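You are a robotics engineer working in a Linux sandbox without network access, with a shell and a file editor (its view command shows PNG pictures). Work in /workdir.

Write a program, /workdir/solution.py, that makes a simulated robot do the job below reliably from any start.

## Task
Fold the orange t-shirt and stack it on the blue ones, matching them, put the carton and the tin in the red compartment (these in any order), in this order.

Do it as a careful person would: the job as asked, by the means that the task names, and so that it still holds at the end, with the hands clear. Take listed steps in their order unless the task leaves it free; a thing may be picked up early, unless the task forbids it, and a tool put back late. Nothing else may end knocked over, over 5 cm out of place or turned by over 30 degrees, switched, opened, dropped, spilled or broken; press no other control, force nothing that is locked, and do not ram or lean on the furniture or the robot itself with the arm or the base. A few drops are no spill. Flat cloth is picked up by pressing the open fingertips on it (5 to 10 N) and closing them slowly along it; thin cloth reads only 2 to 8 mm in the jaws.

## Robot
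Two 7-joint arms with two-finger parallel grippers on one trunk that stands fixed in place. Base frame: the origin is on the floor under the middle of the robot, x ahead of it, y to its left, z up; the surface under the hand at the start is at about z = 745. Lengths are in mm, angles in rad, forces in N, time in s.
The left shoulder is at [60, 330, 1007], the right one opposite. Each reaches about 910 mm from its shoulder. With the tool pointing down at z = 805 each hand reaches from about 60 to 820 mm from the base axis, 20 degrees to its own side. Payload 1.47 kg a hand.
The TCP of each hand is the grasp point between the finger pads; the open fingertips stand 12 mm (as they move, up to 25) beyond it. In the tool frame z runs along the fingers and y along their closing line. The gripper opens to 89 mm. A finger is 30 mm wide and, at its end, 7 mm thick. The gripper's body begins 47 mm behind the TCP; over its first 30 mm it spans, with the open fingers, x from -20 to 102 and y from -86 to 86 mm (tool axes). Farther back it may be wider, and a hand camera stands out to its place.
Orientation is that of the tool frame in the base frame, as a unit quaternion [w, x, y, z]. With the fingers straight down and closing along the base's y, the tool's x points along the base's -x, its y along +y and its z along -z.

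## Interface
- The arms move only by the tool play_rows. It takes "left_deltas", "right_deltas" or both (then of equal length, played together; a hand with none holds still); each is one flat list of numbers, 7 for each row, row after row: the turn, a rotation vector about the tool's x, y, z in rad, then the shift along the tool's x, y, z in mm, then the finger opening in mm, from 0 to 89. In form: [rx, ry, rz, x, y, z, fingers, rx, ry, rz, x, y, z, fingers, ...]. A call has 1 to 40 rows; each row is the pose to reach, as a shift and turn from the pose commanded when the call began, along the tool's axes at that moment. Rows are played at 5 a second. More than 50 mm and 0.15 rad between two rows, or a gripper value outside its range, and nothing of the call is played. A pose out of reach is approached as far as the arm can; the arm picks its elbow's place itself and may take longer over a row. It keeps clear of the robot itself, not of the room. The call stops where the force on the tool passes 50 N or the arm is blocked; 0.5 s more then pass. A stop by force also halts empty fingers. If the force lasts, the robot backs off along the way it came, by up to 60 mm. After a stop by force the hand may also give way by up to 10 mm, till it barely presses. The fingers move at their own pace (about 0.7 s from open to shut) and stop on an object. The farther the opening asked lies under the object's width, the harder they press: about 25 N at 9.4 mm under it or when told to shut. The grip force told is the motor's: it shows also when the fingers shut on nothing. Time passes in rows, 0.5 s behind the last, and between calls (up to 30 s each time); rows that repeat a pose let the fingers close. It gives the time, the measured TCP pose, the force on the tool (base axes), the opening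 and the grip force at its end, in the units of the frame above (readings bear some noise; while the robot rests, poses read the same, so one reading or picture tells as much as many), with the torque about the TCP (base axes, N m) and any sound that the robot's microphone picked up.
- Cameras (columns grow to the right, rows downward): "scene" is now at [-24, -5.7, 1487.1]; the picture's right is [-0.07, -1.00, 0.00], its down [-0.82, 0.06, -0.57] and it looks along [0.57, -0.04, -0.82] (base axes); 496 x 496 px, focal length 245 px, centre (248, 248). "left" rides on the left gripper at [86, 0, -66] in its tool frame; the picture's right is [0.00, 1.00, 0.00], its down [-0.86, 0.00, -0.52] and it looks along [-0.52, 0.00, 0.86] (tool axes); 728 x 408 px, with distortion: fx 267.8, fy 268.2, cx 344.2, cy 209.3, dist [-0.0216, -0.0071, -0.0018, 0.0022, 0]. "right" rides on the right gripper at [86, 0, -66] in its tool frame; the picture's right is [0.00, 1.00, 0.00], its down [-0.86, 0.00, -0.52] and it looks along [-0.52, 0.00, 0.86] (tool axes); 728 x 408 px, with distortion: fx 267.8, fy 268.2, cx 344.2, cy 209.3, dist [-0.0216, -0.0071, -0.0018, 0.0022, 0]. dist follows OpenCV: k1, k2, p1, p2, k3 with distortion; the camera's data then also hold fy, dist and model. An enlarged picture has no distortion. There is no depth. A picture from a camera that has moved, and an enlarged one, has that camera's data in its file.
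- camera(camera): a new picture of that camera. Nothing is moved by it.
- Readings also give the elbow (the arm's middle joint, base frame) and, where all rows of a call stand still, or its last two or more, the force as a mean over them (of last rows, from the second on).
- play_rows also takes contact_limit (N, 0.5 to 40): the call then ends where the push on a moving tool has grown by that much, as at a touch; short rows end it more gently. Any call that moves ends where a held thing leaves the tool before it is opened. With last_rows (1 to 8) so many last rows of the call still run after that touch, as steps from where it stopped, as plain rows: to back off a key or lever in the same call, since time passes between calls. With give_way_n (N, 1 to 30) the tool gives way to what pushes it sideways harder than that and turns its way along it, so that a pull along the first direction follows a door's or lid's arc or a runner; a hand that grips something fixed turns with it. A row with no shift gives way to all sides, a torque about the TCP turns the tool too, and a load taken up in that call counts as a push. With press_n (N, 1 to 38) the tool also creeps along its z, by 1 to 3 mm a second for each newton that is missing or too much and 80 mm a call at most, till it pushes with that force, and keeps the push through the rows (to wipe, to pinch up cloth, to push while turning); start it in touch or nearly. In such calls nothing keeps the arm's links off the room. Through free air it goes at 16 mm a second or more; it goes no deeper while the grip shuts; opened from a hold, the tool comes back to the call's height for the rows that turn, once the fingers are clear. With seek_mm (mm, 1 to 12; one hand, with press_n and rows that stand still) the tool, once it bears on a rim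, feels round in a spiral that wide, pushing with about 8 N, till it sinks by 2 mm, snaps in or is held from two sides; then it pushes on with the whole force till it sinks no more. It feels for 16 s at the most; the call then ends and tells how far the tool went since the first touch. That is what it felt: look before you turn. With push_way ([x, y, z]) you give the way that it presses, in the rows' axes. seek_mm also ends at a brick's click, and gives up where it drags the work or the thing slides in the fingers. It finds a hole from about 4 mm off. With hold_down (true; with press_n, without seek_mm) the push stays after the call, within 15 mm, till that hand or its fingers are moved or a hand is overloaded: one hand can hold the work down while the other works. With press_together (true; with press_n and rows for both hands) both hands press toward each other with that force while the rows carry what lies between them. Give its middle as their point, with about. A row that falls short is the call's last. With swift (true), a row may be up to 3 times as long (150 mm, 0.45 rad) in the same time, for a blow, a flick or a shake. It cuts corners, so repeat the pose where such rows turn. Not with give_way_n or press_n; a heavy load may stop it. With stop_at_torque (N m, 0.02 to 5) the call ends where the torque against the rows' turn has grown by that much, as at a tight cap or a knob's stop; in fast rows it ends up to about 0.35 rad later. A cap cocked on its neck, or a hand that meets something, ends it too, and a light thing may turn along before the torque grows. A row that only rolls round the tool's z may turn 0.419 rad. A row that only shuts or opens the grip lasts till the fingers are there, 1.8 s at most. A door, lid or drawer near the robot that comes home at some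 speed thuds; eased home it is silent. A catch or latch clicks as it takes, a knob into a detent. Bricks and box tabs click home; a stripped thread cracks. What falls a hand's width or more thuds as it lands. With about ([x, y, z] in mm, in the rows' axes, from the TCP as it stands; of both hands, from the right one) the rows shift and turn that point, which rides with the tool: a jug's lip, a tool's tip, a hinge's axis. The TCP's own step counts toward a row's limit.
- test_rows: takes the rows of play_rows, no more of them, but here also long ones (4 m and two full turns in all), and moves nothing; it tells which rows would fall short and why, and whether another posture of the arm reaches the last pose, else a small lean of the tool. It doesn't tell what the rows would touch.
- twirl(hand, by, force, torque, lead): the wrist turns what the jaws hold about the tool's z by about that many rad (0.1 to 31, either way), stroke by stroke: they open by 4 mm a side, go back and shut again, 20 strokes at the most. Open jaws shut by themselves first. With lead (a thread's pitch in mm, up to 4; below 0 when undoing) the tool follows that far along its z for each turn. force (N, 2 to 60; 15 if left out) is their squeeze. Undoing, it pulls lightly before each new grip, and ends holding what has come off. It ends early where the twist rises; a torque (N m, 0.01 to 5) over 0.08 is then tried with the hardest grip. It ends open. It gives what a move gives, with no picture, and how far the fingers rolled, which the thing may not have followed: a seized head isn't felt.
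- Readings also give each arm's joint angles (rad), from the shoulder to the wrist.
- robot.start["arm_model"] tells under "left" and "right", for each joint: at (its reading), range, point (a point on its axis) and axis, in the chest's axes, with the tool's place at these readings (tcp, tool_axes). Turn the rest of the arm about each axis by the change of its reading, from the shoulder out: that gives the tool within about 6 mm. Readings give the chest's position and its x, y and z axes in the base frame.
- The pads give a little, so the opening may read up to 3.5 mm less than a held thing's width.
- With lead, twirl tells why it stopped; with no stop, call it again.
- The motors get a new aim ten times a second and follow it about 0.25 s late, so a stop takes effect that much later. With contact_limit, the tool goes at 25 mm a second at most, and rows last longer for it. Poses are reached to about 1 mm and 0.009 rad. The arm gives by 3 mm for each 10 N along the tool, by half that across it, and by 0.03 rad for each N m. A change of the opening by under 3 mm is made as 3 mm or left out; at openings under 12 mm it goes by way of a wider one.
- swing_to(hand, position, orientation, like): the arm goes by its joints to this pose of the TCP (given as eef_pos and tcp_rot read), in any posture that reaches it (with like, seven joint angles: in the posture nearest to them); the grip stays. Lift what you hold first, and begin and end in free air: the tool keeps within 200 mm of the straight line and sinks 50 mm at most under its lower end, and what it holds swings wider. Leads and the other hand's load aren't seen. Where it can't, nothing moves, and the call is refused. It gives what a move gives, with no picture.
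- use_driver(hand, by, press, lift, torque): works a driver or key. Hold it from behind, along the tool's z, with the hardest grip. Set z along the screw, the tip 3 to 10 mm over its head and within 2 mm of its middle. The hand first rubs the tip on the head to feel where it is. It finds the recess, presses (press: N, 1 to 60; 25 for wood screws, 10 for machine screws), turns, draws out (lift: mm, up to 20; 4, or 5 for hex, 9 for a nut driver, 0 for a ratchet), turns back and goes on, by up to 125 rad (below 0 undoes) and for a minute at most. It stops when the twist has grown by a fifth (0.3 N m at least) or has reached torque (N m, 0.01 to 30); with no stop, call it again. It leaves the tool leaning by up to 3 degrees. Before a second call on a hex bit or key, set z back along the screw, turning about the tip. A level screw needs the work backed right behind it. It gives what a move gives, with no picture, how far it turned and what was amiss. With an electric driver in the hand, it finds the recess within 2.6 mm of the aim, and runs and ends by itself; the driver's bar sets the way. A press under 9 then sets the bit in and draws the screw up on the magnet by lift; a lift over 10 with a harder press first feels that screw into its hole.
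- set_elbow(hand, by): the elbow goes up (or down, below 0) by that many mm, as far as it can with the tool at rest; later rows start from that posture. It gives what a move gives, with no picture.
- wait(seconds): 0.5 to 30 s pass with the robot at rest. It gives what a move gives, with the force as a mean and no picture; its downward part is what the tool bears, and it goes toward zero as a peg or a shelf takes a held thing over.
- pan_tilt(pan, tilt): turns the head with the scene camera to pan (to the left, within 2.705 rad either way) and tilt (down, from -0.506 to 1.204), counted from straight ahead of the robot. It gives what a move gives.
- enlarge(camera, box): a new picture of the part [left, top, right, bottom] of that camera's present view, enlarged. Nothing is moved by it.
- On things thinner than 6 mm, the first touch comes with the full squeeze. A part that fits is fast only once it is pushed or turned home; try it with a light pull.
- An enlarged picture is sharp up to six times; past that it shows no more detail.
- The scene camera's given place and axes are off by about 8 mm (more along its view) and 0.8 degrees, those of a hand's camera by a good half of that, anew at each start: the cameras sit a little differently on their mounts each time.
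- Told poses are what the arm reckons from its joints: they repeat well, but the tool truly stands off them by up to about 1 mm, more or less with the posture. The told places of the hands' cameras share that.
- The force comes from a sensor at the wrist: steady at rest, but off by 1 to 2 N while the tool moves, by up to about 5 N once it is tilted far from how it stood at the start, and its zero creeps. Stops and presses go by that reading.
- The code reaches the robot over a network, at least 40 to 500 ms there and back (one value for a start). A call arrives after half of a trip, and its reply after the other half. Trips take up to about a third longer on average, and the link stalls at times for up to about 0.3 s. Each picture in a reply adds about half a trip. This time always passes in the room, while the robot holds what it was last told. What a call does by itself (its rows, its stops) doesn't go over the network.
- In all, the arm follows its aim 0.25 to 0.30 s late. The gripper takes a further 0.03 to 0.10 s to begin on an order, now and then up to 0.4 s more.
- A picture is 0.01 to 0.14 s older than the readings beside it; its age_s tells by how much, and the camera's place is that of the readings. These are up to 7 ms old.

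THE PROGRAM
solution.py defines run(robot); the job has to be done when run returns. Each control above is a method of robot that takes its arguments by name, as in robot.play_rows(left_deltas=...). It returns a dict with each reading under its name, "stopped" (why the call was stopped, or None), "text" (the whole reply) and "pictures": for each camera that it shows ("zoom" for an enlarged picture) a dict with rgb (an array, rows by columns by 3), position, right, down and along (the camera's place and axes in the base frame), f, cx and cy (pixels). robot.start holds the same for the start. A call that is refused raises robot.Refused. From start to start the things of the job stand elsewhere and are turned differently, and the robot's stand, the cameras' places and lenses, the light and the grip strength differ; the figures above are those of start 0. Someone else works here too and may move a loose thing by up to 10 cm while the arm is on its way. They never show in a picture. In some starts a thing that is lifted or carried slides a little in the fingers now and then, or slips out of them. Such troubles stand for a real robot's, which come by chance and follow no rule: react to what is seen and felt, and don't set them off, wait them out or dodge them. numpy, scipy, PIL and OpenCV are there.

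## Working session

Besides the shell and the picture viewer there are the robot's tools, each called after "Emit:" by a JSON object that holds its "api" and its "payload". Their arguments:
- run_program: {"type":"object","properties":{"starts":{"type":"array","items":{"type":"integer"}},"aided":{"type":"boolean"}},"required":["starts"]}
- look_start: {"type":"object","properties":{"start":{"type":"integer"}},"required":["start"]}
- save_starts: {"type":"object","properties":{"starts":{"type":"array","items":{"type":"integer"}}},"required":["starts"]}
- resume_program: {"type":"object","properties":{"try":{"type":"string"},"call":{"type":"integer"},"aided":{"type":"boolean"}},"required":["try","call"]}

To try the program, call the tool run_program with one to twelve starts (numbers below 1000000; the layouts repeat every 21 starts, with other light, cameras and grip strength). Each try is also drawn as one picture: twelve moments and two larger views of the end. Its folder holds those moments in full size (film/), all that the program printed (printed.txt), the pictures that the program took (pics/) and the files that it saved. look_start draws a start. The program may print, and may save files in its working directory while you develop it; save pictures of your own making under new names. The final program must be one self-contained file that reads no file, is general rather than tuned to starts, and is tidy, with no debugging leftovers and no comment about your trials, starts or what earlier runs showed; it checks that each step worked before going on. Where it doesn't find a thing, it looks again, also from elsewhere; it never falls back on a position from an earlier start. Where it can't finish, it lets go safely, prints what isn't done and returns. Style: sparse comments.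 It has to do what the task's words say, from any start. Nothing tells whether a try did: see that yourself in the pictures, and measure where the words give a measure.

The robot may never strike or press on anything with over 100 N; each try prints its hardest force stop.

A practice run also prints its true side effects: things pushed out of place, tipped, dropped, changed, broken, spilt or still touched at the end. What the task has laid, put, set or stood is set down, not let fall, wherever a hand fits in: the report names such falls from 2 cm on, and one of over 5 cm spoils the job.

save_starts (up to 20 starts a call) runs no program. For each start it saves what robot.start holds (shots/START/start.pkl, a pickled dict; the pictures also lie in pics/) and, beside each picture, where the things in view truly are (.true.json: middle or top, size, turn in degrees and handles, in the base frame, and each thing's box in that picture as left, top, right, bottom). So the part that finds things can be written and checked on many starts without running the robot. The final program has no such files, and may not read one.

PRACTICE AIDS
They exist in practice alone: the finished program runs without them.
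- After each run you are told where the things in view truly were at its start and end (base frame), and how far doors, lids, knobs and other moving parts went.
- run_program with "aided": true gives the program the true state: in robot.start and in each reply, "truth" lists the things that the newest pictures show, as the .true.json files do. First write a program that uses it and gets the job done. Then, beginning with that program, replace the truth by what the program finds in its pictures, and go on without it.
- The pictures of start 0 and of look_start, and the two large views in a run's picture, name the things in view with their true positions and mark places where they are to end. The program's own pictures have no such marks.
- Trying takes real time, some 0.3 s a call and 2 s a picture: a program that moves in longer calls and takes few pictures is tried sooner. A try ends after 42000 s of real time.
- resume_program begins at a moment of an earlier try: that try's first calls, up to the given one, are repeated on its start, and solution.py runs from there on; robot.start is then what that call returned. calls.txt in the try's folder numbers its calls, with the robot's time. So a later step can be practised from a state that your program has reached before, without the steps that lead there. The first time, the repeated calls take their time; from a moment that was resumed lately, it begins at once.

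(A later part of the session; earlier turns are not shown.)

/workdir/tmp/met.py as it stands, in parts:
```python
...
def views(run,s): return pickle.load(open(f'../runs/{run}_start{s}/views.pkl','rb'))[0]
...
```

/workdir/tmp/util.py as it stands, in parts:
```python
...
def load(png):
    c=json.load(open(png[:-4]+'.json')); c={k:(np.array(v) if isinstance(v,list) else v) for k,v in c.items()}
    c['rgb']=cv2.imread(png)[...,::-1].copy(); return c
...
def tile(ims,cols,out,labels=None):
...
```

Emit:
{"api": "run_program", "payload": {"starts": [8,9,10,11,12,13,14,15,16,17,18,19], "aided": true}}

```text
start 8: the program ran to its end; ended at 289 s after 112 calls; force stops 0; side effects: hamper was pushed out of place; picture: runs/018_start8/film.png
truly, at the start (base frame, mm): orange t-shirt middle [703.0, 184.0, 777.0], its own corners (two of the hem, then the upper outer ends) [[624.0, 172.0, 746.0], [696.0, 187.0, 746.0], [761.0, 90.0, 746.0], [641.0, 256.0, 746.0]], the middle of its top edge [789.0, 169.0, 750.0], 21% lying open; carton middle [437.0, 217.0, 757.0], turned 93.0 degrees; red compartment top [634.0, -534.0, 750.0], turned -91.0 degrees; tin middle [358.0, 211.0, 758.0], turned -62.0 degrees
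truly, at the end (base frame, mm): orange t-shirt middle [468.0, -262.0, 804.0], its own corners (two of the hem, then the upper outer ends) [[538.0, -253.0, 800.0], [538.0, -297.0, 801.0], [526.0, -214.0, 803.0], [511.0, -310.0, 808.0]], the middle of its top edge [576.0, -258.0, 793.0], 28% lying open; carton middle [437.0, 217.0, 757.0], turned 93.0 degrees; red compartment top [654.0, -263.0, 750.0], turned -92.0 degrees; tin middle [358.0, 211.0, 758.0], turned -62.0 degrees; folded blue t-shirt middle [474.0, -257.0, 781.0], turned -92.0 degrees; folded blue t-shirt middle [479.0, -260.0, 760.0], turned -92.0 degrees; gift tray middle [520.0, -259.0, 756.0], turned -92.0 degrees
crash

start 9: the program ran to its end; ended at 274 s after 112 calls; force stops 0; side effects: hamper was pushed out of place; picture: runs/018_start9/film.png
truly, at the start (base frame, mm): orange t-shirt middle [698.0, 376.0, 777.0], its own corners (two of the hem, then the upper outer ends) [[627.0, 340.0, 746.0], [690.0, 376.0, 746.0], [783.0, 306.0, 746.0], [616.0, 424.0, 746.0]], the middle of its top edge [784.0, 390.0, 750.0], 20% lying open; carton middle [442.0, 365.0, 757.0], turned -70.0 degrees; red compartment top [628.0, -432.0, 750.0], turned -91.0 degrees; tin middle [312.0, 289.0, 758.0], turned -107.0 degrees; folded blue t-shirt middle [448.0, -429.0, 781.0], turned -91.0 degrees
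truly, at the end (base frame, mm): orange t-shirt middle [478.0, -210.0, 804.0], its own corners (two of the hem, then the upper outer ends) [[542.0, -194.0, 806.0], [549.0, -255.0, 804.0], [514.0, -222.0, 797.0], [546.0, -248.0, 810.0]], the middle of its top edge [590.0, -201.0, 796.0], 29% lying open; carton middle [442.0, 365.0, 757.0], turned -70.0 degrees; red compartment top [664.0, -219.0, 750.0], turned -91.0 degrees; tin middle [312.0, 289.0, 758.0], turned -107.0 degrees; folded blue t-shirt middle [484.0, -217.0, 781.0], turned -91.0 degrees; folded blue t-shirt middle [488.0, -218.0, 760.0], turned -91.0 degrees; gift tray middle [530.0, -217.0, 756.0], turned -91.0 degrees
crash

start 10: the program ran to its end; ended at 306 s after 117 calls; force stops 0; side effects: hamper was pushed out of place; picture: runs/018_start10/film.png
truly, at the start (base frame, mm): orange t-shirt middle [668.0, 290.0, 777.0], its own corners (two of the hem, then the upper outer ends) [[592.0, 314.0, 746.0], [663.0, 295.0, 746.0], [679.0, 180.0, 746.0], [644.0, 381.0, 746.0]], the middle of its top edge [739.0, 239.0, 750.0], 21% lying open; carton middle [408.0, 244.0, 757.0], turned -95.0 degrees; red compartment top [557.0, -475.0, 750.0], turned -90.0 degrees; tin middle [325.0, 260.0, 758.0], turned -56.0 degrees
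truly, at the end (base frame, mm): orange t-shirt middle [429.0, -258.0, 805.0], its own corners (two of the hem, then the upper outer ends) [[490.0, -252.0, 805.0], [499.0, -296.0, 800.0], [435.0, -235.0, 807.0], [493.0, -297.0, 813.0]], the middle of its top edge [538.0, -268.0, 793.0], 27% lying open; carton middle [408.0, 244.0, 757.0], turned -95.0 degrees; red compartment top [617.0, -263.0, 750.0], turned -90.0 degrees; tin middle [325.0, 260.0, 758.0], turned -56.0 degrees; folded blue t-shirt middle [437.0, -263.0, 781.0], turned -90.0 degrees; folded blue t-shirt middle [442.0, -264.0, 760.0], turned -90.0 degrees; gift tray middle [483.0, -263.0, 756.0], turned -90.0 degrees
crash

start 11: the program ran to its end; ended at 276 s after 112 calls; force stops 0; side effects: hamper was pushed out of place; picture: runs/018_start11/film.png
truly, at the start (base frame, mm): orange t-shirt middle [627.0, 411.0, 777.0], its own corners (two of the hem, then the upper outer ends) [[551.0, 431.0, 746.0], [622.0, 417.0, 746.0], [645.0, 302.0, 746.0], [599.0, 501.0, 746.0]], the middle of its top edge [701.0, 364.0, 750.0], 20% lying open; carton middle [382.0, 340.0, 757.0], turned 6.0 degrees; red compartment top [574.0, -364.0, 750.0], turned -86.0 degrees; tin middle [294.0, 352.0, 758.0], turned -58.0 degrees
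truly, at the end (base frame, mm): orange t-shirt middle [427.0, -206.0, 804.0], its own corners (two of the hem, then the upper outer ends) [[514.0, -176.0, 806.0], [502.0, -225.0, 801.0], [461.0, -233.0, 801.0], [493.0, -246.0, 809.0]], the middle of its top edge [532.0, -189.0, 796.0], 27% lying open; carton middle [382.0, 340.0, 757.0], turned 6.0 degrees; red compartment top [613.0, -191.0, 750.0], turned -86.0 degrees; tin middle [294.0, 352.0, 758.0], turned -58.0 degrees; folded blue t-shirt middle [434.0, -203.0, 781.0], turned -86.0 degrees; folded blue t-shirt middle [441.0, -201.0, 760.0], turned -86.0 degrees; gift tray middle [479.0, -200.0, 756.0], turned -86.0 degrees
crash

start 12: the program ran to its end; ended at 291 s after 112 calls; force stops 0; side effects: hamper was pushed out of place; picture: runs/018_start12/film.png
truly, at the start (base frame, mm): orange t-shirt middle [691.0, 278.0, 777.0], its own corners (two of the hem, then the upper outer ends) [[614.0, 297.0, 746.0], [685.0, 283.0, 746.0], [708.0, 169.0, 746.0], [661.0, 368.0, 746.0]], the middle of its top edge [764.0, 231.0, 750.0], 20% lying open; carton middle [375.0, 286.0, 757.0], turned 76.0 degrees; red compartment top [577.0, -465.0, 750.0], turned -85.0 degrees; tin middle [285.0, 275.0, 758.0], turned -125.0 degrees
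truly, at the end (base frame, mm): orange t-shirt middle [431.0, -274.0, 804.0], its own corners (two of the hem, then the upper outer ends) [[499.0, -254.0, 803.0], [503.0, -306.0, 804.0], [465.0, -267.0, 796.0], [501.0, -299.0, 814.0]], the middle of its top edge [537.0, -264.0, 793.0], 28% lying open; carton middle [375.0, 286.0, 757.0], turned 76.0 degrees; red compartment top [615.0, -259.0, 750.0], turned -85.0 degrees; tin middle [285.0, 275.0, 758.0], turned -125.0 degrees; folded blue t-shirt middle [436.0, -275.0, 781.0], turned -85.0 degrees; folded blue t-shirt middle [443.0, -272.0, 760.0], turned -85.0 degrees; gift tray middle [482.0, -271.0, 756.0], turned -85.0 degrees
crash

start 13: the program ran to its end; ended at 304 s after 112 calls; force stops 0; side effects: hamper was pushed out of place; picture: runs/018_start13/film.png
truly, at the start (base frame, mm): orange t-shirt middle [665.0, 196.0, 777.0], its own corners (two of the hem, then the upper outer ends) [[587.0, 180.0, 746.0], [658.0, 198.0, 746.0], [727.0, 104.0, 746.0], [600.0, 264.0, 746.0]], the middle of its top edge [751.0, 185.0, 750.0], 20% lying open; carton middle [388.0, 197.0, 757.0], turned -138.0 degrees; red compartment top [577.0, -470.0, 750.0], turned -89.0 degrees; tin middle [299.0, 256.0, 758.0], turned -98.0 degrees; folded blue t-shirt middle [397.0, -473.0, 781.0], turned -89.0 degrees; folded blue t-shirt middle [404.0, -473.0, 760.0], turned -89.0 degrees; gift tray middle [443.0, -472.0, 756.0], turned -89.0 degrees
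truly, at the end (base frame, mm): orange t-shirt middle [444.0, -249.0, 804.0], its own corners (two of the hem, then the upper outer ends) [[520.0, -234.0, 801.0], [523.0, -290.0, 802.0], [469.0, -196.0, 801.0], [503.0, -296.0, 809.0]], the middle of its top edge [556.0, -242.0, 793.0], 27% lying open; carton middle [388.0, 197.0, 757.0], turned -138.0 degrees; red compartment top [635.0, -248.0, 750.0], turned -89.0 degrees; tin middle [299.0, 256.0, 758.0], turned -98.0 degrees; folded blue t-shirt middle [455.0, -252.0, 781.0], turned -89.0 degrees; folded blue t-shirt middle [462.0, -252.0, 760.0], turned -89.0 degrees; gift tray middle [501.0, -251.0, 756.0], turned -89.0 degrees
crash

start 14: the program ran to its end; ended at 282 s after 112 calls; force stops 0; side effects: hamper was pushed out of place; picture: runs/018_start14/film.png
truly, at the start (base frame, mm): orange t-shirt middle [713.0, 245.0, 777.0], its own corners (two of the hem, then the upper outer ends) [[633.0, 248.0, 746.0], [707.0, 249.0, 746.0], [753.0, 142.0, 746.0], [665.0, 327.0, 746.0]], the middle of its top edge [794.0, 214.0, 750.0], 20% lying open; carton middle [460.0, 168.0, 757.0], turned 36.0 degrees; red compartment top [614.0, -529.0, 750.0], turned -89.0 degrees; tin middle [350.0, 233.0, 758.0], turned -106.0 degrees
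truly, at the end (base frame, mm): orange t-shirt middle [464.0, -314.0, 805.0], its own corners (two of the hem, then the upper outer ends) [[538.0, -306.0, 802.0], [539.0, -349.0, 804.0], [511.0, -385.0, 804.0], [509.0, -322.0, 819.0]], the middle of its top edge [571.0, -298.0, 793.0], 27% lying open; carton middle [460.0, 168.0, 757.0], turned 36.0 degrees; red compartment top [657.0, -302.0, 750.0], turned -89.0 degrees; tin middle [350.0, 233.0, 758.0], turned -106.0 degrees; folded blue t-shirt middle [477.0, -304.0, 781.0], turned -89.0 degrees; folded blue t-shirt middle [484.0, -305.0, 760.0], turned -89.0 degrees; gift tray middle [523.0, -304.0, 756.0], turned -89.0 degrees
crash

start 15: the program ran to its end; ended at 278 s after 112 calls; force stops 0; side effects: hamper was pushed out of place; picture: runs/018_start15/film.png
truly, at the start (base frame, mm): orange t-shirt middle [672.0, 324.0, 777.0], its own corners (two of the hem, then the upper outer ends) [[592.0, 328.0, 746.0], [666.0, 328.0, 746.0], [711.0, 221.0, 746.0], [625.0, 407.0, 746.0]], the middle of its top edge [753.0, 293.0, 750.0], 20% lying open; carton middle [431.0, 332.0, 757.0], turned -17.0 degrees; red compartment top [562.0, -391.0, 750.0], turned -93.0 degrees; tin middle [328.0, 305.0, 758.0], turned -105.0 degrees
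truly, at the end (base frame, mm): orange t-shirt middle [442.0, -193.0, 805.0], its own corners (two of the hem, then the upper outer ends) [[512.0, -192.0, 804.0], [496.0, -201.0, 800.0], [470.0, -200.0, 807.0], [492.0, -248.0, 809.0]], the middle of its top edge [550.0, -202.0, 793.0], 26% lying open; carton middle [431.0, 332.0, 757.0], turned -17.0 degrees; red compartment top [625.0, -207.0, 750.0], turned -93.0 degrees; tin middle [328.0, 305.0, 758.0], turned -105.0 degrees; folded blue t-shirt middle [446.0, -196.0, 781.0], turned -93.0 degrees; folded blue t-shirt middle [450.0, -200.0, 760.0], turned -93.0 degrees; gift tray middle [492.0, -199.0, 756.0], turned -93.0 degrees
crash

start 16: the program ran to its end; ended at 313 s after 112 calls; force stops 0; side effects: hamper was pushed out of place; picture: runs/018_start16/film.png
truly, at the start (base frame, mm): orange t-shirt middle [729.0, 184.0, 777.0], its own corners (two of the hem, then the upper outer ends) [[655.0, 153.0, 746.0], [721.0, 185.0, 746.0], [809.0, 108.0, 746.0], [651.0, 238.0, 746.0]], the middle of its top edge [815.0, 191.0, 750.0], 21% lying open; carton middle [525.0, 166.0, 757.0], turned -166.0 degrees; red compartment top [670.0, -550.0, 750.0], turned -79.0 degrees; tin middle [420.0, 148.0, 758.0], turned -101.0 degrees
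truly, at the end (base frame, mm): orange t-shirt middle [462.0, -325.0, 805.0], its own corners (two of the hem, then the upper outer ends) [[530.0, -313.0, 801.0], [537.0, -356.0, 802.0], [460.0, -327.0, 799.0], [533.0, -357.0, 810.0]], the middle of its top edge [572.0, -300.0, 793.0], 28% lying open; carton middle [525.0, 166.0, 757.0], turned -166.0 degrees; red compartment top [656.0, -287.0, 750.0], turned -79.0 degrees; tin middle [420.0, 148.0, 758.0], turned -101.0 degrees; folded blue t-shirt middle [479.0, -320.0, 781.0], turned -79.0 degrees; folded blue t-shirt middle [485.0, -315.0, 760.0], turned -79.0 degrees; gift tray middle [524.0, -312.0, 756.0], turned -79.0 degrees
crash

start 17: the program ran to its end; ended at 267 s after 117 calls; force stops 0; side effects: hamper was pushed out of place; picture: runs/018_start17/film.png
truly, at the start (base frame, mm): orange t-shirt middle [697.0, 306.0, 777.0], its own corners (two of the hem, then the upper outer ends) [[618.0, 318.0, 746.0], [691.0, 310.0, 746.0], [724.0, 198.0, 746.0], [660.0, 393.0, 746.0]], the middle of its top edge [774.0, 266.0, 750.0], 20% lying open; carton middle [509.0, 294.0, 757.0], turned 113.0 degrees; red compartment top [657.0, -475.0, 750.0], turned -90.0 degrees; tin middle [363.0, 240.0, 758.0], turned -91.0 degrees
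truly, at the end (base frame, mm): orange t-shirt middle [465.0, -237.0, 805.0], its own corners (two of the hem, then the upper outer ends) [[536.0, -216.0, 800.0], [535.0, -267.0, 801.0], [476.0, -288.0, 801.0], [531.0, -270.0, 819.0]], the middle of its top edge [570.0, -246.0, 793.0], 26% lying open; carton middle [509.0, 294.0, 757.0], turned 113.0 degrees; red compartment top [653.0, -247.0, 750.0], turned -90.0 degrees; tin middle [363.0, 240.0, 758.0], turned -91.0 degrees; folded blue t-shirt middle [473.0, -247.0, 781.0], turned -90.0 degrees; folded blue t-shirt middle [479.0, -248.0, 760.0], turned -90.0 degrees; gift tray middle [519.0, -247.0, 756.0], turned -90.0 degrees
crash

start 18: the program ran to its end; ended at 281 s after 115 calls; force stops 0; side effects: hamper was pushed out of place; picture: runs/018_start18/film.png
truly, at the start (base frame, mm): orange t-shirt middle [700.0, 228.0, 777.0], its own corners (two of the hem, then the upper outer ends) [[622.0, 243.0, 746.0], [694.0, 233.0, 746.0], [724.0, 120.0, 746.0], [665.0, 316.0, 746.0]], the middle of its top edge [776.0, 186.0, 750.0], 21% lying open; carton middle [465.0, 156.0, 757.0], turned -142.0 degrees; red compartment top [623.0, -516.0, 750.0], turned -87.0 degrees; tin middle [339.0, 188.0, 758.0], turned -102.0 degrees
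truly, at the end (base frame, mm): orange t-shirt middle [468.0, -310.0, 804.0], its own corners (two of the hem, then the upper outer ends) [[546.0, -281.0, 800.0], [527.0, -322.0, 799.0], [499.0, -295.0, 808.0], [530.0, -348.0, 810.0]], the middle of its top edge [574.0, -298.0, 793.0], 27% lying open; carton middle [465.0, 156.0, 757.0], turned -142.0 degrees; red compartment top [654.0, -296.0, 750.0], turned -87.0 degrees; tin middle [339.0, 188.0, 758.0], turned -102.0 degrees; folded blue t-shirt middle [474.0, -307.0, 781.0], turned -87.0 degrees; folded blue t-shirt middle [481.0, -305.0, 760.0], turned -87.0 degrees; gift tray middle [520.0, -304.0, 756.0], turned -87.0 degrees
crash

start 19: the program ran to its end; ended at 237 s after 86 calls; force stops 0; side effects: none; picture: runs/018_start19/film.png
truly, at the start (base frame, mm): orange t-shirt middle [733.0, 57.0, 777.0], its own corners (two of the hem, then the upper outer ends) [[659.0, 87.0, 746.0], [728.0, 63.0, 746.0], [736.0, -53.0, 746.0], [715.0, 150.0, 746.0]], the middle of its top edge [799.0, 1.0, 750.0], 21% lying open; carton middle [431.0, 101.0, 757.0], turned 16.0 degrees; red compartment top [634.0, -633.0, 750.0], turned -92.0 degrees; tin middle [340.0, 67.0, 758.0], turned -93.0 degrees; folded blue t-shirt middle [454.0, -627.0, 781.0], turned -92.0 degrees; gift tray middle [500.0, -629.0, 756.0], turned -92.0 degrees; folded blue t-shirt middle [459.0, -630.0, 760.0], turned -92.0 degrees
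truly, at the end (base frame, mm): orange t-shirt middle [536.0, 31.0, 761.0], its own corners (two of the hem, then the upper outer ends) [[546.0, 86.0, 753.0], [572.0, 84.0, 752.0], [572.0, 0.0, 753.0], [571.0, 87.0, 771.0]], the middle of its top edge [550.0, 138.0, 753.0], 24% lying open; carton middle [429.0, 101.0, 757.0], turned 15.0 degrees; red compartment top [634.0, -633.0, 750.0], turned -92.0 degrees; tin middle [340.0, 67.0, 758.0], turned -93.0 degrees; folded blue t-shirt middle [454.0, -627.0, 781.0], turned -92.0 degrees; folded blue t-shirt middle [459.0, -630.0, 760.0], turned -92.0 degrees; gift tray middle [500.0, -629.0, 756.0], turned -92.0 degrees
Starting over with the t-shirt: the t-shirt is not folded square
crash
```

```bash
cd /workdir/tmp && for s in 8 11 14 17 9 12 15 18 10 13 16 19; do echo $(grep -h "^variant\|^side\|^bundle\|^misfit\|^flat" ../runs/018_start$s/notes.txt | awk '/^variant/{print $2,$3,$4} /^flat/{print "|f",$2,$6} /^side/{n++; if(n>1)print "|s",$2,$5,$9} /^bundle/{b++; if(b!=2)print "|b",$2,$4,substr($5,1,4),(b>2?$6 $7:"")} /^misfit/{print "m",$2}'); done; python - <<'E'
import pickle,numpy as np,cv2
from util import *
ims=[];lab=[]
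for s in (8,11,14,17,9,12,15,18,10,13,16,19):
    V=pickle.load(open(f'../runs/018_start{s}/views.pkl','rb'))[0]
    for t in('half','top'):
        m=[v for v in V if v[0]==t] or [v for v in V if v[0]=='side2']
        v=m[0]; im=np.clip(v[3]*(185/v[2].mean()),0,255).astype(np.uint8)
        im={'side2':im[70:370,80:580],'half':im[50:350,30:330],'top':im[130:450,60:360]}[v[0]]
        ims.append(cv2.resize(im,None,fx=.75,fy=.75,interpolation=cv2.INTER_AREA)); lab.append(f'{s} {t}')
tile(ims,8,'o.png',lab)
E
```

```text
8 20 16 |f ok [426,433] |s ok [-9,5] [87,90,93,93,93,94] |b ok [188,232] 0.86 |b ok [193,229] 0.89 [-102,-113][91,116] m 8
11 20 8 |f ok [428,431] |s ok [6,1] [82,82,85,88,90,91] |b ok [186,234] 0.86 |b ok [193,237] 0.85 [-93,-116][100,121] m 8
14 20 16 |f ok [427,430] |s ok [-7,0] [89,94,96,97,98,98] |b ok [188,211] 0.84 |b ok [207,226] 0.85 [-108,-116][99,110] m 18
17 20 8 |f ok [433,420] |s ok [-5,1] [88,91,92,94,93,93] |b ok [196,210] 0.82 |b ok [197,231] 0.88 [-86,-112][111,119] m 16
9 35 16 |f ok [423,434] |s ok [-0,1] [78,83,86,90,93,93] |b ok [190,205] 0.90 |b ok [198,230] 0.89 [-90,-114][110,116] m 15
12 35 8 |f ok [431,424] |s ok [-6,1] [87,92,95,97,98,100] |b ok [198,228] 0.85 |b ok [206,232] 0.87 [-97,-113][110,119] m 18
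15 35 16 |f ok [427,431] |s ok [-1,4] [80,86,89,90,92,92] |b ok [181,205] 0.90 |b ok [183,236] 0.92 [-91,-113][92,124] m 9
18 35 8 |f ok [427,426] |s ok [3,3] [84,88,92,94,96,97] |b ok [192,236] 0.85 |b ok [193,234] 0.89 [-99,-115][94,119] m 5
10 50 16 |f ok [425,426] |s ok [-4,3] [78,88,90,94,96,98] |b ok [198,217] 0.85 |b ok [207,242] 0.88 [-95,-117][113,125] m 19
13 50 8 |f ok [423,426] |s ok [4,4] [77,84,90,94,96,97] |b ok [198,205] 0.86 |b ok [189,230] 0.9 [-93,-115][96,116] m 1
16 50 16 |f ok [425,426] |s ok [1,3] [76,82,88,91,94,96] |b ok [194,210] 0.84 |b ok [193,232] 0.88 [-102,-120][95,113] m 8
19 50 8 |f ok [425,432] |s ok [-2,3] [79,85,88,92,95,97] |b NO [192,239] 0.77
```

View /workdir/tmp/o.png

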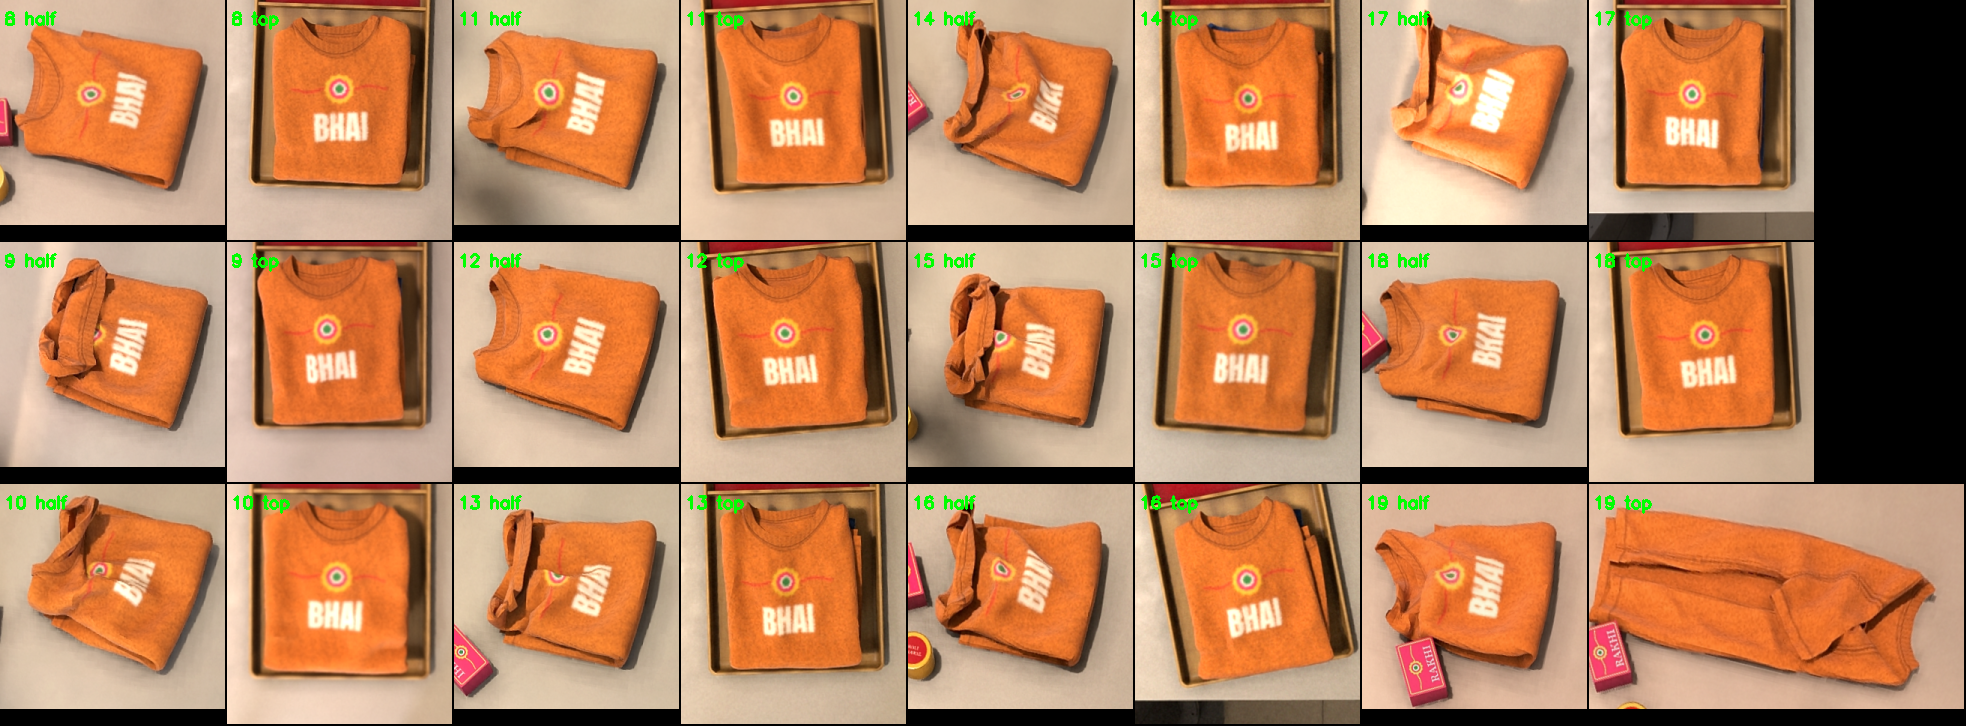

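```bash
cd /workdir; wc -l src/*.py; cat src/a_geom.py src/b_vision.py
```

```text
   81 src/a_geom.py
   82 src/b_vision.py
  186 src/c_shapes.py
  255 src/d_arms.py
  125 src/e_job.py
  286 src/f_fold.py
  129 src/g_things.py
   24 src/h_run.py
 1168 total
"""Fold the orange t-shirt, stack it on the blue pile, then put the carton and the tin in the red compartment."""
from contextlib import suppress
from itertools import combinations

import cv2
import numpy as np
from scipy.ndimage import gaussian_filter1d
from scipy.optimize import least_squares
from scipy.spatial.transform import Rotation
from scipy.stats import theilslopes

PI = np.pi
HANDS = ("left", "right")
SIDE = {"left": 1, "right": -1}
SHOULDER = {h: np.array([60.0, 330.0 * SIDE[h], 1007.0]) for h in HANDS}
DOWN = np.diag([-1.0, 1.0, -1.0])
TABLE = 745.0
TIP = 25.0


class Trouble(Exception):
    pass


def need(result, trouble):
    if not result:
        raise Trouble(trouble)
    return result


def norm(v):
    return np.linalg.norm(v, axis=-1)


def unit(v):
    return np.asarray(v, float) / max(norm(v), 1e-9)


def heading(a):
    return np.array([np.cos(a), np.sin(a)])


def angle(v):
    return np.arctan2(v[1], v[0])


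def left_of(v):
    return np.array([-v[1], v[0]])


def wrap(a, period=2 * PI):
    return (a + period / 2) % period - period / 2


def between(values, least, most):
    return least <= np.min(values) and np.max(values) <= most


def rectangle(half_u, half_v):
    return np.array([(1, 1), (-1, 1), (-1, -1), (1, -1)]) * (half_u, half_v)


class Axes:
    """A frame on the table: v runs along `way`, u to the left of it."""

    def __init__(self, origin, way):
        self.origin, self.v = np.asarray(origin, float), unit(way)
        self.u = left_of(self.v)

    def local(self, points):
        return (np.asarray(points) - self.origin) @ np.array([self.u, self.v]).T

    def world(self, points):
        return self.origin + np.asarray(points, float) @ np.array([self.u, self.v])

    def moved(self, u, v):
        return Axes(self.world((u, v)), self.v)

    def reversed(self, length=0):
        return Axes(self.world((0, length)), -self.v)


# ---------------------------------------------------------------- pictures

def project(cam, points):
    d = np.asarray(points, float) - cam["position"]
    depth = np.maximum(d @ cam["along"], 1.0)
    return np.stack([cam["cx"] + cam["f"] * (d @ cam["right"]) / depth,
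                     cam["cy"] + cam["f"] * (d @ cam["down"]) / depth], -1)


def corrected(cam, fix):
    turn = Rotation.from_rotvec(fix[3:]).as_matrix()
    axes = {k: turn @ cam[k] for k in ("right", "down", "along")}
    return dict(cam, position=cam["position"] + fix[:3], **axes)


def disc(size):
    return cv2.getStructuringElement(cv2.MORPH_ELLIPSE, (size, size))


class View:
    """A picture redrawn from above on a level plane, 1 mm a pixel."""

    def __init__(self, cam, centre, half, z, white=None):
        self.corner = np.asarray(centre, float) + half
        rows, cols = np.mgrid[:int(2 * half[0]), :int(2 * half[1])]
        plane = np.stack([self.corner[0] - rows, self.corner[1] - cols, np.full(rows.shape, z)], -1)
        uv = project(cam, plane).astype(np.float32)
        self.rgb = cv2.remap(cam["rgb"], uv[..., 0], uv[..., 1], cv2.INTER_LINEAR)
        soft = cv2.GaussianBlur(self.rgb.astype(np.float32), (0, 0), 1.0) + 2
        if white is None:
            pale = (soft.min(2) > 0.62 * soft.max(2)) & (soft.min(2) > 60) & (soft.max(2) < 245)
            white = np.median(soft[pale], 0) if pale.any() else np.ones(3)
        self.white, self.glare, self.lit = white, soft[..., 0] > 250, soft.max(2) > 22
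        self.r, g, b = np.moveaxis(soft / white, 2, 0)
        self.g, self.b = g / self.r, b / self.r

    def inside(self, line):
        mask = np.zeros(self.r.shape, np.uint8)
        return cv2.fillPoly(mask, [np.round((self.corner - line)[:, ::-1]).astype(np.int32)], 1) > 0

    def blank(self, line):
        self.lit = self.lit & ~self.inside(line)
        return self

    def colour(self, name):
        g, b = self.g, self.b
        hue = g - 0.42 - 0.58 * b
        return self.lit & {"orange": (b < 0.6) & (hue > -0.11) & ((hue < 0.045) | self.glare),
                           "red": (hue < -0.2) & (b < 0.22 + 0.6 * g),
                           "pink": (b > 0.22 + 0.6 * g) & (b < 1.1) & ((hue < -0.2) | (b > g + 0.03) & (b > 0.6) & (g < 0.95)),
                           "reddish": (hue < -0.09) & (b < 1.1),
                           "gold": (hue > -0.02) & (b < 0.85),
                           "blue": b > 1.9}[name]

    def blobs(self, mask, close=1, opening=5):
        """Outlines of the patches of a mask, largest first, anticlockwise, a point each mm."""
        mask = cv2.morphologyEx(mask.astype(np.uint8), cv2.MORPH_CLOSE, disc(close))
        mask = cv2.morphologyEx(mask, cv2.MORPH_OPEN, disc(opening))
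        found = cv2.findContours(mask, cv2.RETR_EXTERNAL, cv2.CHAIN_APPROX_NONE)[0]
        found = sorted((c for c in found if cv2.contourArea(c) > 150), key=cv2.contourArea, reverse=True)
        return [even(self.corner - c[:, 0, ::-1]) for c in found]


def even(line):
    line = gaussian_filter1d(line.astype(float), 1.5, axis=0, mode="wrap")
    if cv2.contourArea(line.astype(np.float32), True) < 0:
        line = line[::-1]
    line = np.vstack([line, line[:1]])
    along = np.r_[0, np.cumsum(norm(np.diff(line, axis=0)))]
    steps = np.arange(0, along[-1], 1.0)
    return np.stack([np.interp(steps, along, line[:, i]) for i in (0, 1)], -1)


def area(line):
    return cv2.contourArea(line.astype(np.float32))


def middle(line):
    m = cv2.moments(line.astype(np.float32))
    return np.array([m["m10"], m["m01"]]) / m["m00"]
```

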